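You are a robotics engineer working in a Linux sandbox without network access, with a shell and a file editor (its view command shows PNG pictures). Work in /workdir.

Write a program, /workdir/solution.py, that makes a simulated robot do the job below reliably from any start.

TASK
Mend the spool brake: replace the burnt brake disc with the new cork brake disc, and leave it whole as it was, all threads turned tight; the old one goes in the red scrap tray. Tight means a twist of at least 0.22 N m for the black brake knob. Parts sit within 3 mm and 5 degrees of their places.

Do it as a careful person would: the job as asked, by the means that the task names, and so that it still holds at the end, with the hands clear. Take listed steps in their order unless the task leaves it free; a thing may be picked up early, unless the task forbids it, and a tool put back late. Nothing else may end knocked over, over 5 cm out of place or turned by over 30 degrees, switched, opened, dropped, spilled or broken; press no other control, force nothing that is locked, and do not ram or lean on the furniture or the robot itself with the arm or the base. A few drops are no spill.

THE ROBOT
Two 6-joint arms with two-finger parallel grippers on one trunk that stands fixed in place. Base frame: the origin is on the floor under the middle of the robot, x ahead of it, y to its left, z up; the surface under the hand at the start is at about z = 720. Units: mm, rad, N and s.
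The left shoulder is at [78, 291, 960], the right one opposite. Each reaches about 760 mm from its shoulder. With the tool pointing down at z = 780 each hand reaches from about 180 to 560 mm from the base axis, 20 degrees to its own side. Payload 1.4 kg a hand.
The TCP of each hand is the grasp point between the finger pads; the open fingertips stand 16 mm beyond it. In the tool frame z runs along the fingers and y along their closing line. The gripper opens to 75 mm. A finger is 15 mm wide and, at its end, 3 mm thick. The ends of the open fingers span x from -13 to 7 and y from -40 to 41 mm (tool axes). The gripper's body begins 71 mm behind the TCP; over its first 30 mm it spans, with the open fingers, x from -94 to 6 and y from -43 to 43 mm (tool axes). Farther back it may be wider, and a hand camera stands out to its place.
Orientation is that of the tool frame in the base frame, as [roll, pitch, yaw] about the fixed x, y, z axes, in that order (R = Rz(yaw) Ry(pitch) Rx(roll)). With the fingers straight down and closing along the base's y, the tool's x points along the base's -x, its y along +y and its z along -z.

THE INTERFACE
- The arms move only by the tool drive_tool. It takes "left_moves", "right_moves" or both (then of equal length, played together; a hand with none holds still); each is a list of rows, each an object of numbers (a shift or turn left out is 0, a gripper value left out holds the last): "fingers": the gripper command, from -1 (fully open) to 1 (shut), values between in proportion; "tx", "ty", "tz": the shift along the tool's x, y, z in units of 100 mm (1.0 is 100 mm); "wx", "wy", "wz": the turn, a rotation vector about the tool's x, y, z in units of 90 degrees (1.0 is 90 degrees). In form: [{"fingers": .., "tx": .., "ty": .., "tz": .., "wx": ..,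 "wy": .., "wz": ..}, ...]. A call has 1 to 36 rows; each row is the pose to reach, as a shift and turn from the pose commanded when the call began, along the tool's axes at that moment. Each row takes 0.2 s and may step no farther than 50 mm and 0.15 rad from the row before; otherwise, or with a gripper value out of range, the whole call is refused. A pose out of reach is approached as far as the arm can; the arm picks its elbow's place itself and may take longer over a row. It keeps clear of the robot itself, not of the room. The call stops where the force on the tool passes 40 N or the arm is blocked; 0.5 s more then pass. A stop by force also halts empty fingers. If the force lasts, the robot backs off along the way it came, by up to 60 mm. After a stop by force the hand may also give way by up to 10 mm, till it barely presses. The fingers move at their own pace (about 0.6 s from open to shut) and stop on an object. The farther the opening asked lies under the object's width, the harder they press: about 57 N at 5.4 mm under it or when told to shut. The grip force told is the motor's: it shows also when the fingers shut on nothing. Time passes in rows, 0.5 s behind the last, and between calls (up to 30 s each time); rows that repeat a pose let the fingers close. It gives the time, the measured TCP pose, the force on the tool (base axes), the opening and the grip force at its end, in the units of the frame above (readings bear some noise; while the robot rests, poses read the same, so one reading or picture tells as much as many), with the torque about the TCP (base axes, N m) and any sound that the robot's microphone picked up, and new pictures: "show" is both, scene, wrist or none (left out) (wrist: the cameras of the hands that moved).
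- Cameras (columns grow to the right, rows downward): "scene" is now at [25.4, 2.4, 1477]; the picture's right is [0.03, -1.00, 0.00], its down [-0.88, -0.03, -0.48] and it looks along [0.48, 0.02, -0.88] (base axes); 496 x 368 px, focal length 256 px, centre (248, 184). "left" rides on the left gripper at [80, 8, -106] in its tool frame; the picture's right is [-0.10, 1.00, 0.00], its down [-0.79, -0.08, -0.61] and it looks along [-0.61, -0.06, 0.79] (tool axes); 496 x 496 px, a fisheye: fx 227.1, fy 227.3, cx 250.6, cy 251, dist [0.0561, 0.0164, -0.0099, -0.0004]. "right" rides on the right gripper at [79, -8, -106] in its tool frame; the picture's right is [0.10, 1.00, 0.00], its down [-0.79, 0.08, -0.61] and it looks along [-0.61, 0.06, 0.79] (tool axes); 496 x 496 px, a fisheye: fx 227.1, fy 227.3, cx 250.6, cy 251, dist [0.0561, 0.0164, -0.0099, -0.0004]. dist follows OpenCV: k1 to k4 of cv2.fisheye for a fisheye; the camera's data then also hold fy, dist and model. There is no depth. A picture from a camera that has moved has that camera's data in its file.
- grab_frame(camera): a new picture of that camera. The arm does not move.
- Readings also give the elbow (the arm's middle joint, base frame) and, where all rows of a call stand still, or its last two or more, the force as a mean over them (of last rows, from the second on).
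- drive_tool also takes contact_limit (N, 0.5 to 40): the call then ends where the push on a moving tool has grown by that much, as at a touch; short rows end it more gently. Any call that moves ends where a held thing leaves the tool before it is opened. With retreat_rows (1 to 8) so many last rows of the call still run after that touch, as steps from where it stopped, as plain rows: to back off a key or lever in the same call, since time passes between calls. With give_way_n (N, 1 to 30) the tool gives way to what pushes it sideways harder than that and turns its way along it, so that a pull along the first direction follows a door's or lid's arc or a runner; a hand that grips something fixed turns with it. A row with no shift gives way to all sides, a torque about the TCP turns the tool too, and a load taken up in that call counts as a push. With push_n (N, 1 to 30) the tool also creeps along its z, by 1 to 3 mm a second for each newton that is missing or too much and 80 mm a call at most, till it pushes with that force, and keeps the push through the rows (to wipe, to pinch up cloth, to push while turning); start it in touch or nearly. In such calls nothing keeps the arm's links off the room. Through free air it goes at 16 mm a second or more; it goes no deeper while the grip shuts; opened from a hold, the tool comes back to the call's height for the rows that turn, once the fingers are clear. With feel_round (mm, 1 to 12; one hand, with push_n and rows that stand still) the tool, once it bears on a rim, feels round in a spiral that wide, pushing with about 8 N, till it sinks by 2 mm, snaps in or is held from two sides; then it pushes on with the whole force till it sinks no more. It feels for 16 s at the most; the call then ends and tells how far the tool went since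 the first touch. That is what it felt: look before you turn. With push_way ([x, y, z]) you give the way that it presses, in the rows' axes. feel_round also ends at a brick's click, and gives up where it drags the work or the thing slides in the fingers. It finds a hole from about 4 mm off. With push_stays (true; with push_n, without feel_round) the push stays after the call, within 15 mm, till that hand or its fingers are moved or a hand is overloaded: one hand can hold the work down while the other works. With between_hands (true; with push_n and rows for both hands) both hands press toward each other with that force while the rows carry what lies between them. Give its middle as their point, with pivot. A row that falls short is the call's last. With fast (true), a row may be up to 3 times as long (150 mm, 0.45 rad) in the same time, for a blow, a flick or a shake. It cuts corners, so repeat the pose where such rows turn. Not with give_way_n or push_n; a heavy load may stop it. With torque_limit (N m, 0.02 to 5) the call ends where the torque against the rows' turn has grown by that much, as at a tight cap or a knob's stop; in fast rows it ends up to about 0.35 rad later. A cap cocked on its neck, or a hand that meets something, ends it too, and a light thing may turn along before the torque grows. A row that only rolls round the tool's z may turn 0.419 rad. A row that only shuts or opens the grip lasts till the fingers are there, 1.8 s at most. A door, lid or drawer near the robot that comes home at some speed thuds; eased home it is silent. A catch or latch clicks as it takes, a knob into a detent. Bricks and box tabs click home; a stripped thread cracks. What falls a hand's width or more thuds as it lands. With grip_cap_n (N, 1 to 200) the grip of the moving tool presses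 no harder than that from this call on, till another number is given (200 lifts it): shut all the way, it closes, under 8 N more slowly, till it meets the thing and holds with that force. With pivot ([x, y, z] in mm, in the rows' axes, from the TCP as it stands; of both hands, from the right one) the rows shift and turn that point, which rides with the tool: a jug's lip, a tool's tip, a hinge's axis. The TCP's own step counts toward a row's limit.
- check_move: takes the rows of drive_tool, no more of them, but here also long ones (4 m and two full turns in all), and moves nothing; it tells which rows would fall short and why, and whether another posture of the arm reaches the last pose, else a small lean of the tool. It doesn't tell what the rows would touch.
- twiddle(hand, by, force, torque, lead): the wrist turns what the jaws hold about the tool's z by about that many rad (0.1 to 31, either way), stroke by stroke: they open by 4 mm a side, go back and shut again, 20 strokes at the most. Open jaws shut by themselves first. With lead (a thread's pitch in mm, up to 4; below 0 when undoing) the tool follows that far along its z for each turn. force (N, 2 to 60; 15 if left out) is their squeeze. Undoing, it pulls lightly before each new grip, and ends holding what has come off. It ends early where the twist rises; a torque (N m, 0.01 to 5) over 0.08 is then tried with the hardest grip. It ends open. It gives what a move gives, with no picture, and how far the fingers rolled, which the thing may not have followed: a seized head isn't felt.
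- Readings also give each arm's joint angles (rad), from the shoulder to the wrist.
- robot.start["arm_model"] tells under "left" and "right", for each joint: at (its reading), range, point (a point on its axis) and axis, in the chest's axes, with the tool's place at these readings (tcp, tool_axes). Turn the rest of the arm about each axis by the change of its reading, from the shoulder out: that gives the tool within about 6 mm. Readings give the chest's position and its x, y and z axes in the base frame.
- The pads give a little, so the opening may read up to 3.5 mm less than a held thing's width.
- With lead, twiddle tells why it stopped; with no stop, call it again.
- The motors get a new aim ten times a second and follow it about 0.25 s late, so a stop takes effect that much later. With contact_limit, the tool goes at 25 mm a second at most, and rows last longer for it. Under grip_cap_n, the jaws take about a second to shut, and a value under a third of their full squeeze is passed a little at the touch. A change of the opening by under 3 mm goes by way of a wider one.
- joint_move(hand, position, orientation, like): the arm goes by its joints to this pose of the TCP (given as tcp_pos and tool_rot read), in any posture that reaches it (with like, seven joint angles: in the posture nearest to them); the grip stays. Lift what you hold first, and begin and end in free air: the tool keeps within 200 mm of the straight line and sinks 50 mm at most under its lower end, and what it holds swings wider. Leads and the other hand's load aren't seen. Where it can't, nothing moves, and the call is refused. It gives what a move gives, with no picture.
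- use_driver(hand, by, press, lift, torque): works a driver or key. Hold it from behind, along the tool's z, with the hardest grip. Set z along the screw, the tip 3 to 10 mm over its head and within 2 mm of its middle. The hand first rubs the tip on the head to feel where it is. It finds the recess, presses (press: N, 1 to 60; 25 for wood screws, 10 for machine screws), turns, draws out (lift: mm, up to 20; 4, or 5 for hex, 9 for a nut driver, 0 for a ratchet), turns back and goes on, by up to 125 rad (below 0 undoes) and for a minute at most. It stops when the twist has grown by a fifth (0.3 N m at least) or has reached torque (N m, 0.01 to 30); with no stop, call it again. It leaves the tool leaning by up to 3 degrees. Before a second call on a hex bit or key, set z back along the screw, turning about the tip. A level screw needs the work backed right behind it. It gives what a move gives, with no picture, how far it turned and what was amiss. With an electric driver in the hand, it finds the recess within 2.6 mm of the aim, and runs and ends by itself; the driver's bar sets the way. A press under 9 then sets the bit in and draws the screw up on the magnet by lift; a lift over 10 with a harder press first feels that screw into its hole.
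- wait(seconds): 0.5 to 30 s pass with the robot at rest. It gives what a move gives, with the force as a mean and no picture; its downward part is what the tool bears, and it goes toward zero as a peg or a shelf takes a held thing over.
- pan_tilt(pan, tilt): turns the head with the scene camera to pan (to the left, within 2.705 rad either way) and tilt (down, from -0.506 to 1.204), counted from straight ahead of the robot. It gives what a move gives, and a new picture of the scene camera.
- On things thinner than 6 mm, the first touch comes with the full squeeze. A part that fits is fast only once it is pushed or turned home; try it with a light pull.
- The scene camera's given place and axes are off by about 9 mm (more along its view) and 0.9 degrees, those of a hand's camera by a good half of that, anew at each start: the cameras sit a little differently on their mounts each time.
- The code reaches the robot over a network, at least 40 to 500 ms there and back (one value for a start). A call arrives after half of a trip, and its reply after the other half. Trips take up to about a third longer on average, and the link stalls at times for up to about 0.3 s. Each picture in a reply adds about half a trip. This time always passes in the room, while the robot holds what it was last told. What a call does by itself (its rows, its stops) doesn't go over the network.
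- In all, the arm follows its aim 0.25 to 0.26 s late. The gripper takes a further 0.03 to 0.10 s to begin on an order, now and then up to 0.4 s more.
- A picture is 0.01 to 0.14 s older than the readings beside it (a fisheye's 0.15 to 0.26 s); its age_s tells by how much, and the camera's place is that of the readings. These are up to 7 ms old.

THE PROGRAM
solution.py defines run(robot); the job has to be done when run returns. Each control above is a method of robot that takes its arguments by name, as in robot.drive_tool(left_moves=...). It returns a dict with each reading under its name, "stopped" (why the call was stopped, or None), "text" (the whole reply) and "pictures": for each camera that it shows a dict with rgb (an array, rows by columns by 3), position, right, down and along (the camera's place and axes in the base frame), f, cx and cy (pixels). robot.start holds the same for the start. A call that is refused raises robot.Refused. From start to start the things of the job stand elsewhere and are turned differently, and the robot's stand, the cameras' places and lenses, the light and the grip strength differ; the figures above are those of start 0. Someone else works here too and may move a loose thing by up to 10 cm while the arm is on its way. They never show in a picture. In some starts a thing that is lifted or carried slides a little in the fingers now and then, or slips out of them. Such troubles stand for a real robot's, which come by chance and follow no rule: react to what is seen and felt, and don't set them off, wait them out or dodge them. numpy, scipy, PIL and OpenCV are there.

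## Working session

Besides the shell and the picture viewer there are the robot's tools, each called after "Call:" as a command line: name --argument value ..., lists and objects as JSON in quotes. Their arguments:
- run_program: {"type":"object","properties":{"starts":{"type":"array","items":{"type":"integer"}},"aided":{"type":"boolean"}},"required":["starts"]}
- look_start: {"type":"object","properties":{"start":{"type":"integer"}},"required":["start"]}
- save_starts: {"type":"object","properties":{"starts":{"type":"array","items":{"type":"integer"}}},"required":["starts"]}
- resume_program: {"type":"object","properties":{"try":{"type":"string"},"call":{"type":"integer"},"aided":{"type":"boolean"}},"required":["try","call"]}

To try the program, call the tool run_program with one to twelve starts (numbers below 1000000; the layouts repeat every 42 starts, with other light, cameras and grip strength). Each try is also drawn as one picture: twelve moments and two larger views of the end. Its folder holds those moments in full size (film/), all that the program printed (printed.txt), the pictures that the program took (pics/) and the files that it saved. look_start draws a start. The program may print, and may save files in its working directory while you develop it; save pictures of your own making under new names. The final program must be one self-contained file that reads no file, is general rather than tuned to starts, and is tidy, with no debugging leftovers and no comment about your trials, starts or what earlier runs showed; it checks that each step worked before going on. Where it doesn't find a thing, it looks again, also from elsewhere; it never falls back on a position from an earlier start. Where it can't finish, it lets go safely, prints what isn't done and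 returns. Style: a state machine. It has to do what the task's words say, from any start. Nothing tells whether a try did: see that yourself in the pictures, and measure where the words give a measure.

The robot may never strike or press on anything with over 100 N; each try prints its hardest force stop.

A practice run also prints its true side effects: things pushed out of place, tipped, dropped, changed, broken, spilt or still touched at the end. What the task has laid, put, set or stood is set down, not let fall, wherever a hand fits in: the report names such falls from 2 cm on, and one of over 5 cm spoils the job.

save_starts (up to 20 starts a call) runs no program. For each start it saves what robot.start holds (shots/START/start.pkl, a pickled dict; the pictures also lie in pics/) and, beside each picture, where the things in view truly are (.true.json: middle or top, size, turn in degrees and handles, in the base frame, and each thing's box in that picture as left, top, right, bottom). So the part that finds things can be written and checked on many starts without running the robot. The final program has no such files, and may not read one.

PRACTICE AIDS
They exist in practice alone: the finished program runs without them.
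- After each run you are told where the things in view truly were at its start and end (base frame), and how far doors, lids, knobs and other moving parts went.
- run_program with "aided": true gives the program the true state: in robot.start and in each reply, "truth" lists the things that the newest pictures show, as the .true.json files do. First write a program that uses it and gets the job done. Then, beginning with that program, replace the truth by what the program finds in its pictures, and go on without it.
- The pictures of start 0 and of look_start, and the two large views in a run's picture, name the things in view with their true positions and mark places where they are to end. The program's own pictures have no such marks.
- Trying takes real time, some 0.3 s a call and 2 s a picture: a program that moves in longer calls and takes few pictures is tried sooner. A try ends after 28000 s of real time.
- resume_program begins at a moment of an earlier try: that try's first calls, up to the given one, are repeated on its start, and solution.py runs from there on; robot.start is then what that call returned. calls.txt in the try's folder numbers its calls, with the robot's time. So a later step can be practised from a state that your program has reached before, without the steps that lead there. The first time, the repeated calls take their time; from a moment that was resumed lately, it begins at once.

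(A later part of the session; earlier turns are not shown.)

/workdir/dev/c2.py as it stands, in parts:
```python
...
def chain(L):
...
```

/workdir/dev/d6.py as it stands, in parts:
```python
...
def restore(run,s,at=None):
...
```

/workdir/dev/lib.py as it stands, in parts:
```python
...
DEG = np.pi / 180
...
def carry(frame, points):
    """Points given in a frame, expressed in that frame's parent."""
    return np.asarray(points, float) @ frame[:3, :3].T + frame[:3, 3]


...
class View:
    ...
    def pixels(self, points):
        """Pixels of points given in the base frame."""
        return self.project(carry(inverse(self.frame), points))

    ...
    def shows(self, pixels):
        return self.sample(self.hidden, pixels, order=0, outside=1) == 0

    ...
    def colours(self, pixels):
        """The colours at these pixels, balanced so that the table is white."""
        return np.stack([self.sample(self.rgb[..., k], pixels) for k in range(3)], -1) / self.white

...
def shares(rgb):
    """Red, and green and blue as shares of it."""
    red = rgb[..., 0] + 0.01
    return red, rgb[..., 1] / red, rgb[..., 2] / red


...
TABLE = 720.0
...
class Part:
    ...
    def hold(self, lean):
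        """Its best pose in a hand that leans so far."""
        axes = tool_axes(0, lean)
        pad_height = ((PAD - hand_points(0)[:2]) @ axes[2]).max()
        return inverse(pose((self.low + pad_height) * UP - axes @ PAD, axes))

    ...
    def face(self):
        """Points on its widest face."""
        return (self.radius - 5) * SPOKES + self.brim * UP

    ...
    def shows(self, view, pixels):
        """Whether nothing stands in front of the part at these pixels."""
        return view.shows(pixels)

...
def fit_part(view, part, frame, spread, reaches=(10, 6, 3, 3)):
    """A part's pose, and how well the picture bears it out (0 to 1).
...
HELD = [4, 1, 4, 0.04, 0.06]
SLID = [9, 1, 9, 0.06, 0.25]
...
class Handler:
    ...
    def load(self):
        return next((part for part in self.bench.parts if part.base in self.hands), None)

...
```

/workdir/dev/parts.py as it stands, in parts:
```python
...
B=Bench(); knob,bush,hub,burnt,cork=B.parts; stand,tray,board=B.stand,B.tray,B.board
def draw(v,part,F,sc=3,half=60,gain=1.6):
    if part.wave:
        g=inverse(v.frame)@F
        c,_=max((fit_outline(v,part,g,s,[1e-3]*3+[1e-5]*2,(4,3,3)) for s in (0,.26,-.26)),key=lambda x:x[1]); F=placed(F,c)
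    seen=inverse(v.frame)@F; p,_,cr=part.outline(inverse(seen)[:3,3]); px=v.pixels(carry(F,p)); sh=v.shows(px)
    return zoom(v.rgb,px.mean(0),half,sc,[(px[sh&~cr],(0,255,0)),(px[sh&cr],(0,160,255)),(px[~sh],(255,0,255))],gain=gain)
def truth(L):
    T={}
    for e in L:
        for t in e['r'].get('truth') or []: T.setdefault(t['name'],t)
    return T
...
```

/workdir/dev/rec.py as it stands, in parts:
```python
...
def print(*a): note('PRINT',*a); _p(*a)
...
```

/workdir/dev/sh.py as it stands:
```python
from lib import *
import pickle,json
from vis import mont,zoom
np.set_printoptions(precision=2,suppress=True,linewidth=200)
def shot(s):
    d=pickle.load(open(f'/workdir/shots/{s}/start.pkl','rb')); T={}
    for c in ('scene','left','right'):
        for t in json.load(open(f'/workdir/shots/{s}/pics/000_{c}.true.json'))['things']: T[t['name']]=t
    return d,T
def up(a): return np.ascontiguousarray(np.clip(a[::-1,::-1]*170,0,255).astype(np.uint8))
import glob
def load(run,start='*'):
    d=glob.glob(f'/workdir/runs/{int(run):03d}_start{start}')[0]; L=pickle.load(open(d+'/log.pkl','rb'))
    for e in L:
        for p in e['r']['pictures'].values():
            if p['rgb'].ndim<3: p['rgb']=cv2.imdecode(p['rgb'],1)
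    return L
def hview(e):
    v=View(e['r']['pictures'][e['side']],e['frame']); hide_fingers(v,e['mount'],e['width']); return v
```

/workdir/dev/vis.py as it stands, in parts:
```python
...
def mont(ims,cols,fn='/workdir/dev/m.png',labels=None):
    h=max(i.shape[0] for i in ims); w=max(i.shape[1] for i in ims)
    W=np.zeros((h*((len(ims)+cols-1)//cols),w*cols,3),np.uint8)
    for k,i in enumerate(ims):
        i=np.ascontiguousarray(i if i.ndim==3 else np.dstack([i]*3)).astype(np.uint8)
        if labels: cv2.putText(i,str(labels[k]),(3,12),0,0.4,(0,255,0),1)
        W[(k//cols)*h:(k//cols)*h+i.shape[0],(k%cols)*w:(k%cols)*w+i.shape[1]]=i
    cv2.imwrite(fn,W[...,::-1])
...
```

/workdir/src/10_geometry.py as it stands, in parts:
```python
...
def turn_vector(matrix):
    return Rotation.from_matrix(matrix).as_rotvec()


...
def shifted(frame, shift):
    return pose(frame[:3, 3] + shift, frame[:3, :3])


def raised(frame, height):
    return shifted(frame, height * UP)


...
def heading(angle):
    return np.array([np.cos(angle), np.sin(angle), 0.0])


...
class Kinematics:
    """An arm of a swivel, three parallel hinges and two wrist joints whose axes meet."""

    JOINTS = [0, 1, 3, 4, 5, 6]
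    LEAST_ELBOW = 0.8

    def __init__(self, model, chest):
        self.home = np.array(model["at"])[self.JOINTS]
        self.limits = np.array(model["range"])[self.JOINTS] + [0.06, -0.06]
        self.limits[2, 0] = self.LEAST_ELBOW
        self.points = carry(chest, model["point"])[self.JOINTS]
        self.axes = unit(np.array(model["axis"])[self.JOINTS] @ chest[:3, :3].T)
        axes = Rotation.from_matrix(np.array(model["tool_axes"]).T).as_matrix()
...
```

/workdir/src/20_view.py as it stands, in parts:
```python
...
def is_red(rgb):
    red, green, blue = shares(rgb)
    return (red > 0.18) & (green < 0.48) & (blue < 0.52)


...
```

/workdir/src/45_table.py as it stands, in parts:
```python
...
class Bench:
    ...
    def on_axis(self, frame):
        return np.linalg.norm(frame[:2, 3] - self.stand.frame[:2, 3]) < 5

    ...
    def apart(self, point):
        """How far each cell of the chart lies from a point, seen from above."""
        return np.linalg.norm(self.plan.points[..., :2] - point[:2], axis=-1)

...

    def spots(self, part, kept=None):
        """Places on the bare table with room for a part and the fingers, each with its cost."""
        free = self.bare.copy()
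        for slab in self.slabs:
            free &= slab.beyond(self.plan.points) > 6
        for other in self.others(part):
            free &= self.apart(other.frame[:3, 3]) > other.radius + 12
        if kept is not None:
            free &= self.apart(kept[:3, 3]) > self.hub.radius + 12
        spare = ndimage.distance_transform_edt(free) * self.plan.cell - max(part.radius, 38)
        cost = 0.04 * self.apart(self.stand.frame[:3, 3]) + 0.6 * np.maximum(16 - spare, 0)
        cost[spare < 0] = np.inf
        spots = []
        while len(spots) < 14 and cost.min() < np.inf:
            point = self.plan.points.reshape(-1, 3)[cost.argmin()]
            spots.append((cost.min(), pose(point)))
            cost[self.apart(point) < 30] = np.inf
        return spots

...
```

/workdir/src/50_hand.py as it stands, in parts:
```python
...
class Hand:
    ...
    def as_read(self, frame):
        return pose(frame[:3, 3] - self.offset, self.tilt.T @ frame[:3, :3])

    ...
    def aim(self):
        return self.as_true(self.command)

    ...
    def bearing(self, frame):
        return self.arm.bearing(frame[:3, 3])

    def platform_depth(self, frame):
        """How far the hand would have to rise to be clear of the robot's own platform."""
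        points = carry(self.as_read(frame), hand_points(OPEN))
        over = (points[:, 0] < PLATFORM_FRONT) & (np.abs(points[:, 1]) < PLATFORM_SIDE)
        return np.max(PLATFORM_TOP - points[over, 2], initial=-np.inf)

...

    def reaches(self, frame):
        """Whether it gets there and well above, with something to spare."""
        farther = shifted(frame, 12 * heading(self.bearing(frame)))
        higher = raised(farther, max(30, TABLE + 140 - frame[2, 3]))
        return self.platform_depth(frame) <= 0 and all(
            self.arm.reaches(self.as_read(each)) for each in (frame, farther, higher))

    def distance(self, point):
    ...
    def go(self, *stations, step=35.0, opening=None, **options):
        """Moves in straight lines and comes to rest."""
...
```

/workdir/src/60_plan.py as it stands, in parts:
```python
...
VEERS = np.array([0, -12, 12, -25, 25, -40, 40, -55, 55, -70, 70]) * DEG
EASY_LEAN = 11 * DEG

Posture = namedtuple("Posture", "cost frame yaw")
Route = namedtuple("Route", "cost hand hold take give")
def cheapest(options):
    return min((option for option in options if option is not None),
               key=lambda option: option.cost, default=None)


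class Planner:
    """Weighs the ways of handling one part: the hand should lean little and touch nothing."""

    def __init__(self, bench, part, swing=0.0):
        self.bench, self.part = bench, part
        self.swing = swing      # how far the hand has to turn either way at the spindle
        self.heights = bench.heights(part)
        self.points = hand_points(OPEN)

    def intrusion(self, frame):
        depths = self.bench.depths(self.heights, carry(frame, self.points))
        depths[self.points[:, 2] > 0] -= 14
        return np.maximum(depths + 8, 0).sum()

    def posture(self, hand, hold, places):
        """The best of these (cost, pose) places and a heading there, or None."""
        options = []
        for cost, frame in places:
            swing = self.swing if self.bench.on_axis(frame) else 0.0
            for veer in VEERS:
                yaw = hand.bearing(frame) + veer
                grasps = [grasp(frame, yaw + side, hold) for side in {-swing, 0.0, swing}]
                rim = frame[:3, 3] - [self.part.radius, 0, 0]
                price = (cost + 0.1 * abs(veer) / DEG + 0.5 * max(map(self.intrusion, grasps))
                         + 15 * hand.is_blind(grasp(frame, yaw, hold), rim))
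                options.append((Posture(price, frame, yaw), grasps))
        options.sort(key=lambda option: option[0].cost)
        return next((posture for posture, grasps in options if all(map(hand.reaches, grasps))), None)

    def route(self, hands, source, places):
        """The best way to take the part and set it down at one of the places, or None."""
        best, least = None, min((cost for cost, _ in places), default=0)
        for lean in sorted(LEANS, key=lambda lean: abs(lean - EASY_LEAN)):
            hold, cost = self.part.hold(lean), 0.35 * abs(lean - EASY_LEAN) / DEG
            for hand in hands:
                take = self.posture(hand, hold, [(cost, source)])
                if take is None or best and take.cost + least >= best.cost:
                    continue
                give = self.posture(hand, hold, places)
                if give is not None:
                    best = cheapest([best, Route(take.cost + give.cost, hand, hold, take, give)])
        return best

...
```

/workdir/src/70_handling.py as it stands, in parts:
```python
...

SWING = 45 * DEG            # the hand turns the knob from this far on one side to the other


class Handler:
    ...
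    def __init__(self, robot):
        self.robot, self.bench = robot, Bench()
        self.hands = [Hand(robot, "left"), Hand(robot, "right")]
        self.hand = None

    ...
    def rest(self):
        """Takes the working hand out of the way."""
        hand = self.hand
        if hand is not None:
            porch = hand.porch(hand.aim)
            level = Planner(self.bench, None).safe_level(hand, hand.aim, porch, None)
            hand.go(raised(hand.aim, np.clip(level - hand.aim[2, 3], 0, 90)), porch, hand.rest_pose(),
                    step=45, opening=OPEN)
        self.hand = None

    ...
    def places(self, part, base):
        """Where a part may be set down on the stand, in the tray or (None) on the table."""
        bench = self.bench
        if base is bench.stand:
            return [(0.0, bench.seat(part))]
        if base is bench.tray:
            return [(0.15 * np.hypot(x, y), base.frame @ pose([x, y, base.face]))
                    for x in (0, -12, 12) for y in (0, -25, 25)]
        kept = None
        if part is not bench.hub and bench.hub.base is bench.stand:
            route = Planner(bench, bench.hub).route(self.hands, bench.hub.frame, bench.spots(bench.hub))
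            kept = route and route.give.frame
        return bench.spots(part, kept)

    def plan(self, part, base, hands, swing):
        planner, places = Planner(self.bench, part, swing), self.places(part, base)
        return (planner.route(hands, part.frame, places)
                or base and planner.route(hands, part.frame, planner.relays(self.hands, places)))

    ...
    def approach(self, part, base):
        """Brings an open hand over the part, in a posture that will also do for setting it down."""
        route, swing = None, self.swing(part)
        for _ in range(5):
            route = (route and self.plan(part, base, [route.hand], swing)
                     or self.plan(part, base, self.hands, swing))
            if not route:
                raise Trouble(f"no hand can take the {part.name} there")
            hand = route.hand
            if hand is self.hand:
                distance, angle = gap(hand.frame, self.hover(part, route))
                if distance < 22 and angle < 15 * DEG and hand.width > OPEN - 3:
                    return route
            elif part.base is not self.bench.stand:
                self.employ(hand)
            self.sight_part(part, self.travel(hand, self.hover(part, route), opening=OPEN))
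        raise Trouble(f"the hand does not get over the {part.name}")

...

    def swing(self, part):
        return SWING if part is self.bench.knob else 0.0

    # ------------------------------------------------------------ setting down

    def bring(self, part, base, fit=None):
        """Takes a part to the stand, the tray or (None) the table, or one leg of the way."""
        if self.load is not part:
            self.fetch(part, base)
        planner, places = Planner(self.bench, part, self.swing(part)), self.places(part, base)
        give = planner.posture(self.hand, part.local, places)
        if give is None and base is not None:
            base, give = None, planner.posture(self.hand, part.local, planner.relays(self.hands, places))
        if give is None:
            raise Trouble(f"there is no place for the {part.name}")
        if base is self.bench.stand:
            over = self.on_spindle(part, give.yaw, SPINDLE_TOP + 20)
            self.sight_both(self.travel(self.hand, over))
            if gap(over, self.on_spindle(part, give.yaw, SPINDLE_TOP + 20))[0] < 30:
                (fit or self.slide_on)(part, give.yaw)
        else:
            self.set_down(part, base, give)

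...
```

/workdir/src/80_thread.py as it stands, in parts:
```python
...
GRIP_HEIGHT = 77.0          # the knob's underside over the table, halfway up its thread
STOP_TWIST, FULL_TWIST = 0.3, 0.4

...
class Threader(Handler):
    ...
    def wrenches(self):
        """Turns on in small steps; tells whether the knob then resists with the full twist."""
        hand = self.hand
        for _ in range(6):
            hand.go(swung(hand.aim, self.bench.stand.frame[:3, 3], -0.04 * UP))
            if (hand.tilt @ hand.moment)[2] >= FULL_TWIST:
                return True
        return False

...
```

View /workdir/dev/m.png

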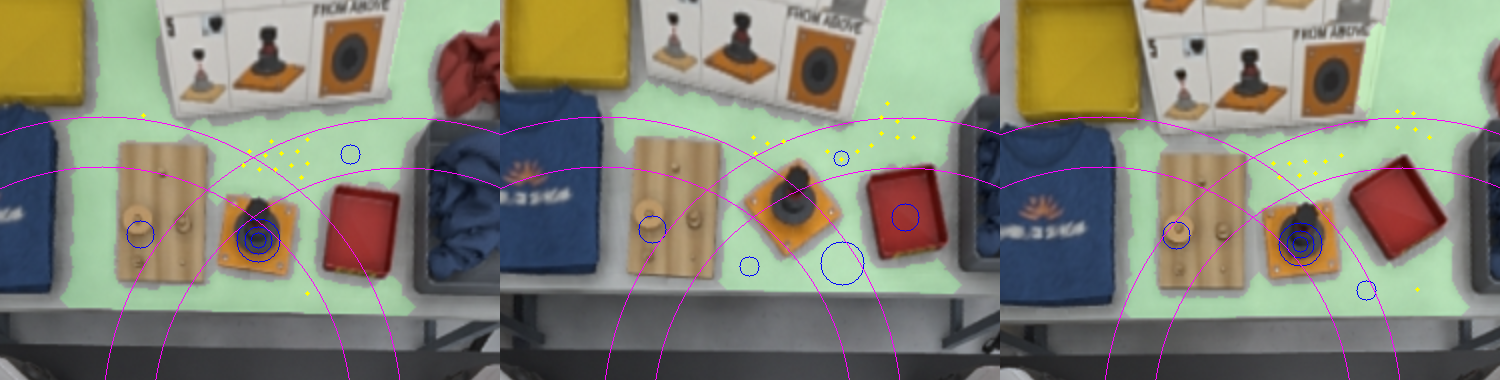

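```bash
cd /workdir && cat > dev/d7.py <<'E'
from parts import *
from c2 import chain
import sys
run,s,a,b=map(int,sys.argv[1:5]); L=load(run,s); ims=[]
np.set_printoptions(precision=1,suppress=True,linewidth=200)
for d in chain(L):
    if a<=d['i']<=b:
        e=L[d['i']]; T={t['name']:t for t in e['r'].get('truth') or []}
        print(d['i'],d['side'][0],'cmd',d['c1'][:3,3],'last',d['path'][-1][:3,3],'read',d['r1'][:3,3],'w',d['w'],'F',d['F'],'M',np.array(e['r'][d['side']+'_moment']),len(d['path']),[(n.split()[-1 if 'disc' not in n else 0],t['centre'],t['tilt']) for n,t in T.items() if len(sys.argv)>5 and sys.argv[5] in n])
        if 'side' in e: ims.append(cv2.resize(np.asarray(e['r']['pictures'][e['side']]['rgb']),(372,372)))
if ims: mont(ims,min(4,len(ims)))
E
cd dev && python3 d7.py 17 90 61 66 knob; cp m.png m1.png; python3 d7.py 17 86 63 69 knob; python3 -c "
import cv2,numpy as np
a,b=cv2.imread('m1.png'),cv2.imread('m.png'); cv2.imwrite('m.png',np.hstack([a,b])[:, :1900])"
```

```text
61 r cmd [454.6 -78.4 842.2] last [454.6 -78.4 842.2] read [453.  -79.5 836.9] w 42.1 F [-0.5  0.3 -1.4] M [ 0. -0.  0.] 2 [('knob', [454.0, -84.0, 829.0], 1)]
62 r cmd [454.6 -78.4 842.2] last [454.6 -78.4 842.2] read [453.  -79.5 836.9] w 42.1 F [ 0.   0.1 -1.1] M [ 0.  0. -0.] 1 [('knob', [454.0, -84.0, 829.0], 1)]
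63 r cmd [ 322.8 -166.1  788.1] last [ 325.3 -170.7  784.3] read [ 322.8 -166.1  788.1] w 31.1 F [-0.3 -0.1 -0.1] M [ 0.  -0.1  0. ] 13 [('knob', [328.0, -169.0, 732.0], 0)]
64 r cmd [ 322.8 -166.1  788.1] last [ 322.8 -166.1  788.1] read [ 322.8 -166.3  788.1] w 74.5 F [0.2 0.  0.6] M [-0. -0.  0.] 1 [('knob', [328.0, -169.0, 732.0], 0)]
65 r cmd [ 322.8 -166.1  857. ] last [ 322.8 -166.1  857. ] read [ 321.5 -166.9  853. ] w 74.5 F [ 0.4  0.5 -2.6] M [ 0. -0.  0.] 7 [('knob', [328.0, -169.0, 732.0], 0)]
66 r cmd [ 333.3 -153.9  900. ] last [ 333.3 -153.9  900. ] read [ 332.3 -155.9  898.1] w 74.5 F [-1.8 -1.1 -0.8] M [0. 0. 0.] 4 [('knob', [328.0, -169.0, 732.0], 0)]
63 r cmd [414.6 -88.8 840.4] last [414.6 -88.8 840.4] read [411.7 -92.3 838.3] w 41.8 F [ 0.8 -0.9 -0.6] M [ 0.  -0.1  0. ] 1 [('knob', [414.0, -92.0, 829.0], 0)]
64 r cmd [ 323.2 -220.1  784.9] last [ 323.2 -220.1  784.9] read [ 322.4 -218.8  789.5] w 41.8 F [ 1.6 -0.6  0.5] M [-0. -0.  0.] 15 [('knob', [321.0, -218.0, 782.0], 0)]
65 r cmd [ 323.7 -221.3  726.5] last [ 323.7 -221.3  726.5] read [ 322.8 -220.   739.3] w 41.8 F [-2.7 -1.6 12.9] M [ 0.1 -0.1  0. ] 12 [('knob', [322.0, -220.0, 732.0], 1)]
66 r cmd [ 323.1 -220.4  736.2] last [ 323.7 -221.3  726.5] read [ 323.1 -220.4  736.2] w 61.9 F [-1.8  0.1  1. ] M [0. 0. 0.] 1 [('knob', [323.0, -220.0, 732.0], 0)]
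67 r cmd [ 323.1 -220.4  736.2] last [ 323.1 -220.4  736.2] read [ 323.6 -223.7  737.3] w 74.4 F [-0.4 -0.7  1.8] M [0.1 0.  0. ] 1 [('knob', [323.0, -220.0, 732.0], 0)]
68 r cmd [ 323.1 -220.4  836.2] last [ 323.1 -220.4  836.2] read [ 321.1 -221.6  833.7] w 74.5 F [ 0.9 -0.1  0. ] M [-0. -0.  0.] 9 [('knob', [323.0, -220.0, 732.0], 0)]
69 r cmd [ 333.3 -223.   900. ] last [ 333.3 -223.   900. ] read [ 329.1 -222.1  900. ] w 74.5 F [-1.3 -0.4 -0.6] M [-0.  0. -0.] 4 [('knob', [323.0, -220.0, 732.0], 0)]
```

```bash
cd /workdir && cat > dev/d8.py <<'E'
from parts import *
from c2 import chain
import sys
np.set_printoptions(precision=2,suppress=True,linewidth=200)
run=sys.argv[1]
for s in sys.argv[2:]:
    L=load(run,s); C=chain(L); k=max(j for j,d in enumerate(C) if d['stop'] and 'torque' in d['stop']); o=''
    for d in C[k-6:k+8]:
        M=np.array(L[d['i']]['r'][d['side']+'_moment']); yaw=lambda F:np.arctan2(F[1,1],F[0,1])/DEG
        if d['w']<45 and len(d['path'])<14 : o+=' [%s%.0f/%.0f Mz%.2f F%.0f]'%('STOP ' if d['stop'] else '',yaw(d['c1']),yaw(d['r1']),M[2],np.linalg.norm(d['F']))
    print(s,o)
E
cd dev && python3 d8.py 17 84 86 88 89 90 91; tail -3 ../runs/017_start84/calls.txt
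```

```text
84  [6/6 Mz0.07 F8] [6/6 Mz0.08 F9] [6/6 Mz0.07 F6] [STOP 64/64 Mz-0.13 F1] [61/63 Mz0.13 F1] [59/62 Mz0.29 F1] [57/60 Mz0.38 F2] [55/59 Mz0.44 F2]
86  [71/72 Mz0.02 F5] [71/72 Mz0.06 F3] [71/72 Mz0.11 F1] [STOP 138/138 Mz-0.09 F0] [136/138 Mz0.11 F0] [133/137 Mz0.33 F1] [131/135 Mz0.34 F1] [129/133 Mz0.46 F2]
88  [71/72 Mz0.05 F7] [71/72 Mz0.09 F4] [71/72 Mz0.12 F2] [STOP 132/132 Mz-0.19 F1] [130/132 Mz0.11 F2] [128/131 Mz0.33 F3] [125/130 Mz0.40 F1]
89  [82/83 Mz0.03 F5] [82/83 Mz0.05 F1] [82/82 Mz0.05 F6] [STOP 135/135 Mz-0.12 F1] [133/135 Mz0.14 F0] [130/133 Mz0.32 F2] [128/132 Mz0.39 F1] [126/130 Mz0.46 F1]
90  [74/75 Mz0.03 F0] [74/75 Mz0.08 F2] [74/75 Mz0.07 F3] [STOP 128/128 Mz-0.11 F2] [125/127 Mz0.05 F1] [123/126 Mz0.31 F1] [121/124 Mz0.38 F2] [119/123 Mz0.39 F1] [116/121 Mz0.46 F4]
91  [79/80 Mz0.07 F5] [79/80 Mz0.09 F2] [79/79 Mz0.09 F6] [STOP 129/129 Mz-0.10 F1] [127/129 Mz0.11 F1] [124/128 Mz0.26 F2] [122/126 Mz0.36 F2] [120/124 Mz0.43 F3]
218 665.7 s drive_tool
219 667.5 s drive_tool
220 673.9 s drive_tool
```

View /workdir/runs/017_start84/film.png

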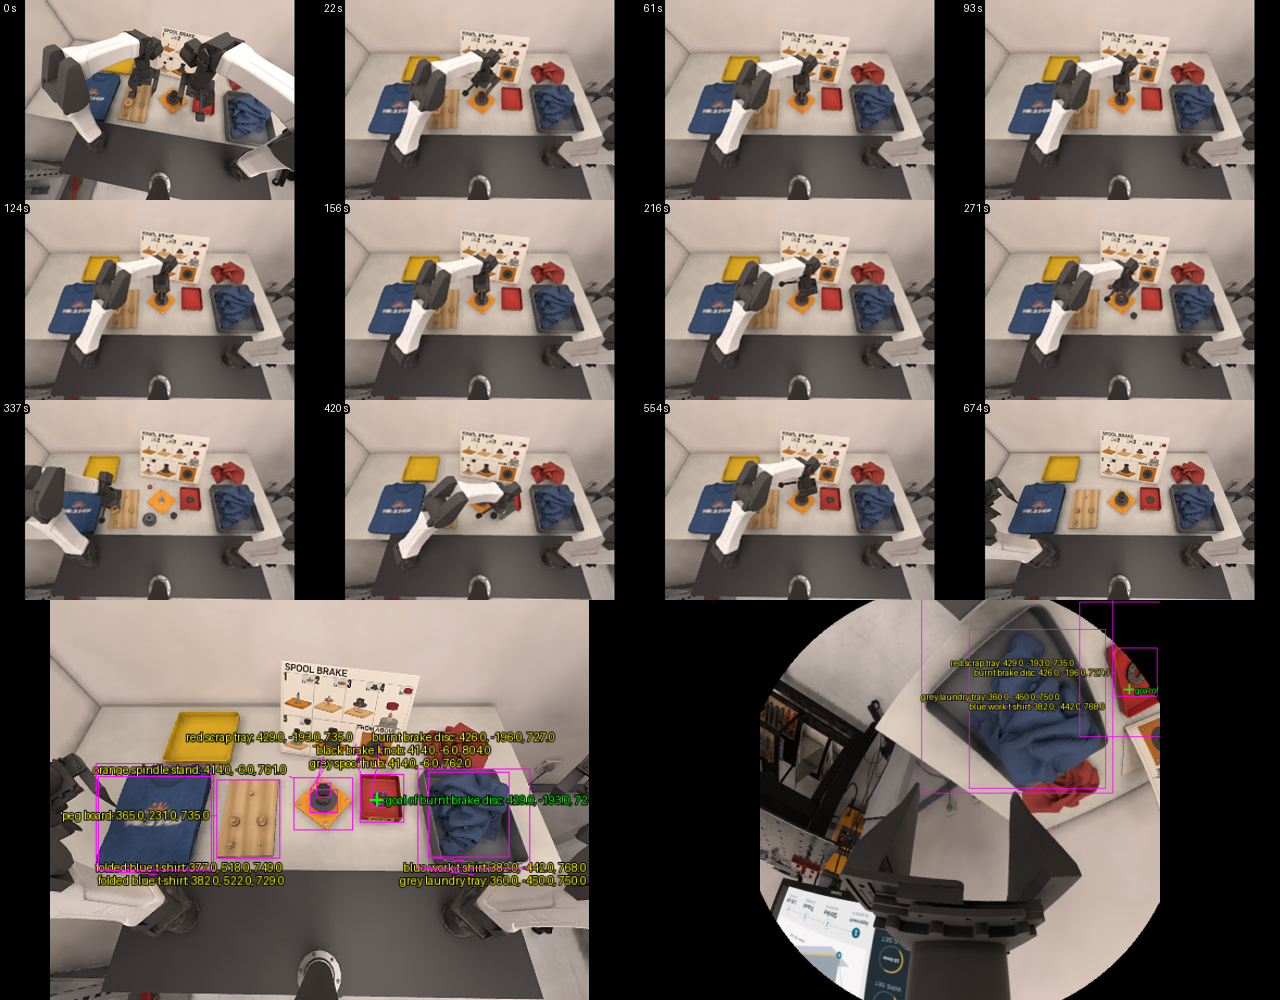

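```bash
cd /workdir && cat > dev/d9.py <<'E'
from b8 import *
import sys
ims=[]
for a in sys.argv[1:]:
    run,s,n,idx=a.split(':'); L=load(run,s); P=[p for p in B.parts if p.name.startswith(n)][0]
    for i in map(int,idx.split(',')):
        e=L[i]; v=hview(e); G=e['parts'][P.name]; F,q=fit_part(v,P,G,HELD); F2,q2=fit_part(v,P,G,SLID,(24,16,10,6,3,3)); print(a,i,'q %.2f'%q,F[:3,3]-G[:3,3],'slid %.2f'%q2,F2[:3,3]-G[:3,3]); ims.append(draw(v,P,F,sc=2,half=90,gain=1.2))
mont(ims,min(4,len(ims)))
E
cd dev && python3 d9.py 17:85:bush:70,72,73,74; grep -h "load" ../runs/017*/out.txt | awk '{for(i=1;i<=NF;i++) if($i ~ /^q[01]/){q=substr($i,2)+0; if(q<0.7) print}}' | cut -c1-150
```

```text
17:85:bush:70,72,73,74 70 q 0.99 [-1.3 -3.1 -0.2] slid 0.99 [-1.3 -3.1 -0.2]
149  442    load knob q0.58 w 41.8 [ 1.7 -0.4 21.8] 12.1 at [ 0.5  1.9 92.3] TRUE [3, 5, 92] t1 y151
 73  291    load bush q0.35 w 30.4 [ 8.9  0.  22.7] 35.0 at [-2.   2.7 97.1] TRUE [-2, 2, 97] t1 y-99
 74  296    load bush q0.35 w 30.4 [ 8.9  0.  22.7] 35.0 at [143.7  29.9  50.1] TRUE [143, 27, 50] t1 y-87
103  357    load cork disc q0.69 w 52.8 [ 2.8 -0.7 16. ] 31.1 at [ -1.3   4.  103.6] TRUE [5, 7, 92] t2 y-121Traceback (most recent call last):
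  File "/workdir/dev/d9.py", line 7, in <module>
    e=L[i]; v=hview(e); G=e['parts'][P.name]; F,q=fit_part(v,P,G,HELD); F2,q2=fit_part(v,P,G,SLID,(24,16,10,6,3,3)); print(a,i,'q %.2f'%q,F[:3,3]-G[:3,3],'slid %.2f'%q2,F2[:3,3]-G[:3,3]); ims.append(draw(v,P,F,sc=2,half=90,gain=1.2))
              ~~~~~^^^
  File "/workdir/dev/sh.py", line 19, in hview
    v=View(e['r']['pictures'][e['side']],e['frame']); hide_fingers(v,e['mount'],e['width']); return v
                              ~^^^^^^^^
KeyError: 'side'
```

```bash
cd /workdir && grep -l "149  442    load knob q0.58" runs/017*/out.txt; grep -l "103  357    load cork" runs/017*/out.txt; cd dev; python3 d9.py 17:85:bush:73,74 17:84:knob:149 17:88:cork:103
```

```text
runs/017_start84/out.txt
runs/017_start90/out.txt
17:85:bush:73,74 73 q 0.48 [ 1.9 -2.2 -0.4] slid 0.35 [-1.1  1.3  4.3]
17:85:bush:73,74 74 q 0.35 [ 1.4 -1.4 -0.1] slid 0.35 [ 1.4 -1.5 -0.1]
17:84:knob:149 149 q 0.65 [-0.2 -0.3 -0.2] slid 0.58 [ 0.6 -0.5  0.6]Traceback (most recent call last):
  File "/workdir/dev/d9.py", line 7, in <module>
    e=L[i]; v=hview(e); G=e['parts'][P.name]; F,q=fit_part(v,P,G,HELD); F2,q2=fit_part(v,P,G,SLID,(24,16,10,6,3,3)); print(a,i,'q %.2f'%q,F[:3,3]-G[:3,3],'slid %.2f'%q2,F2[:3,3]-G[:3,3]); ims.append(draw(v,P,F,sc=2,half=90,gain=1.2))
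              ~~~~~^^^
  File "/workdir/dev/sh.py", line 19, in hview
    v=View(e['r']['pictures'][e['side']],e['frame']); hide_fingers(v,e['mount'],e['width']); return v
                              ~^^^^^^^^
KeyError: 'side'
```

```bash
cd /workdir/dev; python3 d9.py 17:85:bush:73,74 17:84:knob:149 17:90:cork:103; awk '$1>=98 && $1<=112' ../runs/017_start90/out.txt | cut -c1-150
```

```text
17:85:bush:73,74 73 q 0.48 [ 1.9 -2.2 -0.4] slid 0.35 [-1.1  1.3  4.3]
17:85:bush:73,74 74 q 0.35 [ 1.4 -1.4 -0.1] slid 0.35 [ 1.4 -1.5 -0.1]
17:84:knob:149 149 q 0.65 [-0.2 -0.3 -0.2] slid 0.58 [ 0.6 -0.5  0.6]
17:90:cork:103 103 q 0.70 [-1.7  1.3  0.9] slid 0.69 [-1.8  1.4  1.0]
 98  344    part cork disc q0.90 [-48.5 322.2  32.3] slant 2.5 TRUE [-46, 311, 22] t0 y-86
 98  344   home miss [ 2.9 -2.6 -0.2] F [0.6 0.6 0.5] lag [-1.4 -2.1 -0.1]
 99  346    part cork disc q0.92 [-49.5 321.2  32.8] slant 2.5 TRUE [-46, 311, 22] t0 y-86
100  349    part cork disc q0.91 [-49.  321.6  32.8] slant 2.6 TRUE [-46, 311, 22] t0 y-86
100  349   home miss [0.9 1.5 0.9] F [0.2 0.2 1.9] lag [-1.  -1.7  0. ]
102  353    load cork disc q0.77 w 52.8 [ 1.5 -0.4 17.9] 29.8 at [-50.3 320.6  60.5] TRUE [-50, 310, 51] t1 y-87
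103  357    load cork disc q0.69 w 52.8 [ 2.8 -0.7 16. ] 31.1 at [ -1.3   4.  103.6] TRUE [5, 7, 92] t2 y-121
104  360    load cork disc q0.74 w 52.8 [ 2.8 -0.7 16.1] 30.9 at [ 1.  -2.7 92.1] TRUE [3, -1, 91] t1 y-121
105  363    load cork disc q0.72 w 52.8 [ 2.9 -0.7 16. ] 31.0 at [-2.   0.6 87.3] TRUE [0, 2, 87] t1 y-120
106  366    load cork disc q0.73 w 52.8 [ 2.6 -0.7 16.3] 30.9 at [ 2.  -1.  95.1] TRUE [2, -1, 94] t1 y-120
107  369    load cork disc q0.73 w 52.8 [ 2.8 -0.7 16.1] 31.0 at [-0.7  0.3 91.3] TRUE [0, 1, 91] t1 y-120
107  369   home miss [ 1.2  0.6 -0.5] F [0.2 0.  0.4] lag [-0.6 -0.1 -3.5]
112  384   lower cork disc [-0.9 -1.3 18.1] F [-1.5  1.1  4.5] TRUE [1, 0, 18] t1 y-121
```

View /workdir/dev/m.png

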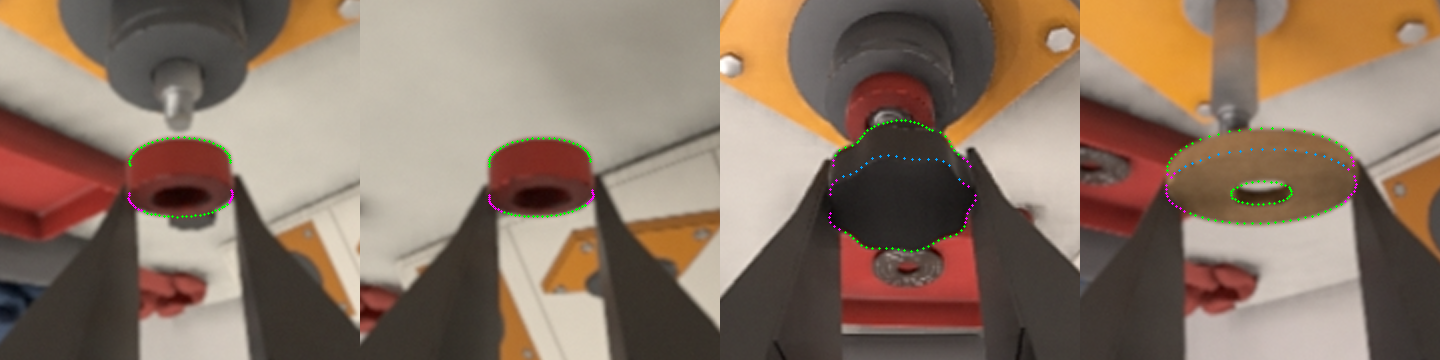

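```bash
cd /workdir/dev; cat > d10.py <<'E'
from b8 import *
np.set_printoptions(precision=2)
for run,s,idx in ((17,85,(73,74)),(17,87,(75,)),(17,84,(73,)),(15,75,(185,186))):
    L=load(run,s)
    for i in idx:
        e=L[i]
        if 'side' not in e: continue
        v=hview(e); F,q=fit_part(v,bush,e['parts']['bush'],HELD); px=v.pixels(carry(F,bush.face())); c=v.colours(px)[v.shows(px)]
        print(s,i,'%.2f'%q,[np.percentile(x,(10,50,90)) for x in shares(c)])
E
python3 d10.py; cat b5.py | head -30
```

```text
85 73 0.48 [array([ 0.37,  0.41,  0.46]), array([ 0.44,  0.50,  0.56]), array([ 0.41,  0.48,  0.55])]
85 74 0.35 [array([ 0.34,  0.40,  0.41]), array([ 0.45,  0.51,  0.57]), array([ 0.41,  0.48,  0.55])]
87 75 1.00 [array([ 0.37,  0.43,  0.50]), array([ 0.33,  0.36,  0.44]), array([ 0.29,  0.32,  0.41])]
75 185 0.73 [array([ 0.25,  0.30,  0.47]), array([ 0.27,  0.36,  0.44]), array([ 0.23,  0.31,  0.41])]
75 186 1.00 [array([ 0.26,  0.32,  0.50]), array([ 0.29,  0.38,  0.46]), array([ 0.25,  0.35,  0.43])]
from parts import *
ims=[];lab=[];out=[]
for d in sorted(glob.glob('/workdir/runs/01[24]_start*')):
    run,s=d.split('/')[-1].split('_start'); L=load(run,s); T=truth(L); c=np.array(T['new cork brake disc']['centre'])-[0,0,3]; st=np.array(T['orange spindle stand']['centre'])
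    n=0
    for i,e in enumerate(L):
        if 'side' not in e or e['width']<70: continue
        v=hview(e); g=c+(np.r_[(e['stand'][:3,3]-st)[:2],0] if 'stand' in e else 0)
        t=[t for t in e['r']['truth'] if 'cork' in t['name']]
        if not t or abs(t[0]['centre'][2]-745)>1: continue
        px=v.pixels(g); dist=np.linalg.norm(g-v.frame[:3,3])
        if not v.shows(px[None])[0] or dist>290 or np.linalg.norm(px-[250,225])>130 or n>=7: continue
        n+=1
        fits=[fit_part(v,cork,pose(p),SPOTTED) for p in part_candidates(v,cork,g,130)]
        good=[(q,F) for F,q in fits if np.linalg.norm((F[:3,3]-g)[:2])<28]; bad=[q for F,q in fits if np.linalg.norm((F[:3,3]-g)[:2])>=28]
        q,F=max(good,key=lambda x:x[0],default=(0,pose(g)))
        F2,q2=fit_part(v,cork,F,LYING)
        out.append('%s %d d%d q%.2f/%.2f z%.1f/%.1f sl%.1f bad%.2f'%(s,i,dist,q,q2,F[2,3],F2[2,3],slant(F2)/DEG,max(bad,default=0)))
        if dist<200: ims.append(draw(v,cork,F2,sc=2,half=60)); lab.append(f'{s} {i} q{q2:.2f}')
print(' | '.join(out))
mont(ims[:24],8,labels=lab)
```

```bash
cd /workdir && python3 - <<'E'
def sub(f,a,b):
    s=open(f).read(); assert s.count(a)==1,(f,a,s.count(a)); open(f,'w').write(s.replace(a,b))
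sub('src/10_geometry.py','LEAST_ELBOW = 0.8','LEAST_ELBOW = 0.45')
sub('src/20_view.py','(red > 0.18) & (green < 0.48) & (blue < 0.52)','(red > 0.18) & (green < 0.6) & (blue < 0.6) & (green < blue + 0.16)')
sub('src/50_hand.py','''    def reaches(self, frame):
        """Whether it gets there and well above, with something to spare."""
        farther = shifted(frame, 12 * heading(self.bearing(frame)))
        higher = raised(farther, max(30, TABLE + 140 - frame[2, 3]))
        return self.platform_depth(frame) <= 0 and all(
            self.arm.reaches(self.as_read(each)) for each in (frame, farther, higher))
''','''    def strain(self, frame):
        """The cost of having little reach to spare, there and well above; without reach it is infinite."""
        if self.platform_depth(frame) <= 0 and self.arm.reaches(self.as_read(frame)):
            higher = raised(frame, max(30, TABLE + 140 - frame[2, 3]))
            for spare, cost in ((28, 0.0), (16, 3.0), (5, 12.0)):
                if self.arm.reaches(self.as_read(shifted(higher, spare * heading(self.bearing(frame))))):
                    return cost
        return np.inf
''')
f='src/60_plan.py'
sub(f,'''        depths = self.bench.depths(self.heights, carry(frame, self.points))
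        depths[self.points[:, 2] > 0] -= 14
        return np.maximum(depths + 8, 0).sum()
''','''        """The cost of what the hand would touch or come close to."""
        depths = self.bench.depths(self.heights, carry(frame, self.points))
        tips = 3 * (depths - max(3 - self.part.low, 0))
        return 0.5 * np.maximum(np.where(self.points[:, 2] > 0, tips, depths + 8), 0).sum()
''')
sub(f,'''0.5 * max(map(self.intrusion, grasps))''','''max(map(self.intrusion, grasps))''')
sub(f,'''        options.sort(key=lambda option: option[0].cost)
        return next((posture for posture, grasps in options if all(map(hand.reaches, grasps))), None)
''','''        best = None
        for posture, grasps in sorted(options, key=lambda option: option[0].cost):
            if best and posture.cost >= best.cost:
                break
            best = cheapest([best, posture._replace(cost=posture.cost + max(map(hand.strain, grasps)))])
        return best
''')
sub(f,'''    return min((option for option in options if option is not None),''','''    return min((option for option in options if option is not None and option.cost < np.inf),''')
sub(f,'''            hold, cost = self.part.hold(lean), 0.35 * abs(lean - EASY_LEAN) / DEG
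''','''            hold, cost = self.part.hold(lean), 0.35 * abs(lean - EASY_LEAN) / DEG + 4 * (lean > 32 * DEG)
''')
f='src/45_table.py'
sub(f,'''    def spots(self, part, kept=None):
        """Places on the bare table with room for a part and the fingers, each with its cost."""
''','''    def spots(self, part, kept=()):
        """Places on the bare table with room for a part, each with its cost.

        Places (part, pose) that are kept for others cost much."""
''')
sub(f,'''        if kept is not None:
            free &= self.apart(kept[:3, 3]) > self.hub.radius + 12
        spare = ndimage.distance_transform_edt(free) * self.plan.cell - max(part.radius, 38)
        cost = 0.04 * self.apart(self.stand.frame[:3, 3]) + 0.6 * np.maximum(16 - spare, 0)
''','''        spare = ndimage.distance_transform_edt(free) * self.plan.cell - 0.6 * part.radius - 19
        cost = 0.04 * self.apart(self.stand.frame[:3, 3]) + 0.6 * np.maximum(16 - spare, 0)
        for other, frame in kept:
            cost[self.apart(frame[:3, 3]) < other.radius + part.radius + 30] += 40
''')
sub(f,'len(spots) < 14','len(spots) < 20')
f='src/70_handling.py'
sub(f,'''        kept = None
        if part is not bench.hub and bench.hub.base is bench.stand:
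            route = Planner(bench, bench.hub).route(self.hands, bench.hub.frame, bench.spots(bench.hub))
            kept = route and route.give.frame
        return bench.spots(part, kept)
''','''        kept = []
        if bench.hub.base is bench.stand and bench.cork.base is None:
            route = self.plan(bench.cork, bench.stand, self.hands)
            if route and not bench.on_axis(route.give.frame):
                kept.append((bench.cork, route.give.frame))
            if part is not bench.hub:
                spots = bench.spots(bench.hub, kept)
                route = Planner(bench, bench.hub).route(self.hands, bench.hub.frame, spots)
                kept += [(bench.hub, route.give.frame)] if route else []
        return bench.spots(part, kept)
''')
sub(f,'''    def plan(self, part, base, hands, swing):
        planner, places = Planner(self.bench, part, swing), self.places(part, base)
''','''    def plan(self, part, base, hands):
        """The best route to one of the part's places or, failing that, to a spot on the way."""
        planner, places = Planner(self.bench, part), self.places(part, base)
''')
sub(f,'''        route, swing = None, self.swing(part)
        for _ in range(5):
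            route = (route and self.plan(part, base, [route.hand], swing)
                     or self.plan(part, base, self.hands, swing))
''','''        route = None
        for _ in range(5):
            route = route and self.plan(part, base, [route.hand]) or self.plan(part, base, self.hands)
''')
sub(f,'''    def swing(self, part):
        return SWING if part is self.bench.knob else 0.0

''','')
sub(f,'Planner(self.bench, part, self.swing(part)), self.places','Planner(self.bench, part), self.places')
sub(f,'''
SWING = 45 * DEG            # the hand turns the knob from this far on one side to the other
''','')
sub(f,'''        hand = self.hand
        hand.go(opening=min(''','''        hand = self.hand
        hand.go(raised(hand.aim, max(hand.frame[2, 3] - hand.aim[2, 3], 0)))
        hand.go(opening=min(''')
f='src/60_plan.py'
sub(f,'EASY_LEAN = 11 * DEG\n','EASY_LEAN = 11 * DEG\nSWING = 45 * DEG            # the hand turns the knob from this far on one side to the other\n')
sub(f,'''    def __init__(self, bench, part, swing=0.0):
        self.bench, self.part = bench, part
        self.swing = swing      # how far the hand has to turn either way at the spindle
''','''    def __init__(self, bench, part):
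        self.bench, self.part = bench, part
''')
sub(f,'swing = self.swing if self.bench.on_axis(frame) else 0.0','swing = SWING if self.part is self.bench.knob and self.bench.on_axis(frame) else 0.0')
sub('src/80_thread.py','STOP_TWIST, FULL_TWIST = 0.3, 0.4','STOP_TWIST, FULL_TWIST = 0.3, 0.5')
sub('src/80_thread.py','for _ in range(6):\n            hand.go(swung','for _ in range(9):\n            hand.go(swung')
E
dev/build.sh; cat > dev/d11.py <<'E'
from d6 import *
for d in sorted(glob.glob('/workdir/runs/01[57]_start*')):
    run,s=d.split('/')[-1].split('_start'); J,L=restore(run,s,4); T=truth(L); B=J.bench
    x=B.plan.points[...,0]; y=B.plan.points[...,1]; m=B.bare&(np.abs(y-B.stand.frame[1,3])<200); off=B.stand.frame[:2,3]-T['orange spindle stand']['centre'][:2]
    J2,_=restore(run,s)
    print(s,'edge',x[m].min()-off[0],'laundry',T.get('grey laundry tray',{}).get('centre'),[(h.offset.round(),(turn_vector(h.tilt)/DEG).round()) for h in J2.hands], off.round())
E
cd dev; python3 d11.py
```

```text
42 edge 236.99494936611666 laundry [360.0, -450.0, 750.0] [(array([-33.,  18.,   2.]), array([1., 1., 4.])), (array([-35.,  14.,   3.]), array([ 3., -3., -1.]))] [-19.   9.]
50 edge 274.99494936611666 laundry [460.0, -450.0, 750.0] [(array([-23.,  17.,   2.]), array([ 1., -0.,  1.])), (array([-22.,  -1.,  -4.]), array([-3.,  1.,  1.]))] [-25.  11.]
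64 edge 269.99494936611666 laundry [460.0, -500.0, 750.0] [(array([-1.,  6.,  7.]), array([-3., -6.,  2.])), (array([ 7.,  4., -3.]), array([-1.,  2.,  0.]))] [ 8. 15.]
75 edge 231.99494936611666 laundry [714.0, -134.0, 750.0] [(array([-9.,  2.,  4.]), array([ 1.,  1., -2.])), (array([-9.,  2.,  0.]), array([0., 0., 0.]))] [-14.   0.]
84 edge 216.99494936611666 laundry [360.0, -450.0, 750.0] [(array([ 2.,  8., -2.]), array([ 2.,  2., -2.])), (array([-4., -0.,  4.]), array([ 2., -2., -6.]))] [ 1. -3.]
85 edge 268.99494936611666 laundry [460.0, -450.0, 750.0] [(array([-7.,  7.,  1.]), array([-2.,  0.,  3.])), (array([-7., -2.,  0.]), array([ 0., -1., -1.]))] [-3.  2.]
86 edge 270.99494936611666 laundry [460.0, -550.0, 750.0] [(array([-10.,   5.,  -4.]), array([ 2., -0., -1.])), (array([-14.,  -8.,   3.]), array([ 1., -2.,  4.]))] [-13.  -7.]
87 edge 320.99494936611666 laundry [510.0, -550.0, 750.0] [(array([-23.,  19.,   0.]), array([-3., -3.,  2.])), (array([-14.,  11.,   2.]), array([-0.,  2., -3.]))] [-11.  17.]
88 edge 223.99494936611666 laundry [360.0, -500.0, 750.0] [(array([ -4.,  31., -10.]), array([ 5.,  1., -1.])), (array([-8., 10.,  1.]), array([0., 2., 2.]))] [-6. 18.]
89 edge 226.99494936611666 laundry [410.0, -550.0, 750.0] [(array([-10.,  18.,  -2.]), array([ 1.,  2., -0.])), (array([-9., -5.,  2.]), array([-4.,  2., -3.]))] [-9.  4.]
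90 edge 227.99494936611666 laundry [410.0, -500.0, 750.0] [(array([-12.,  23.,  -6.]), array([1., 3., 1.])), (array([-13.,   4.,   2.]), array([-1., -1.,  1.]))] [-10.   9.]
91 edge 209.99494936611666 laundry [310.0, -600.0, 750.0] [(array([ 4., 33.,  2.]), array([ 1., -1., -1.])), (array([ 4., 28.,  5.]), array([ 2., -3., -2.]))] [ 8. 25.]
```

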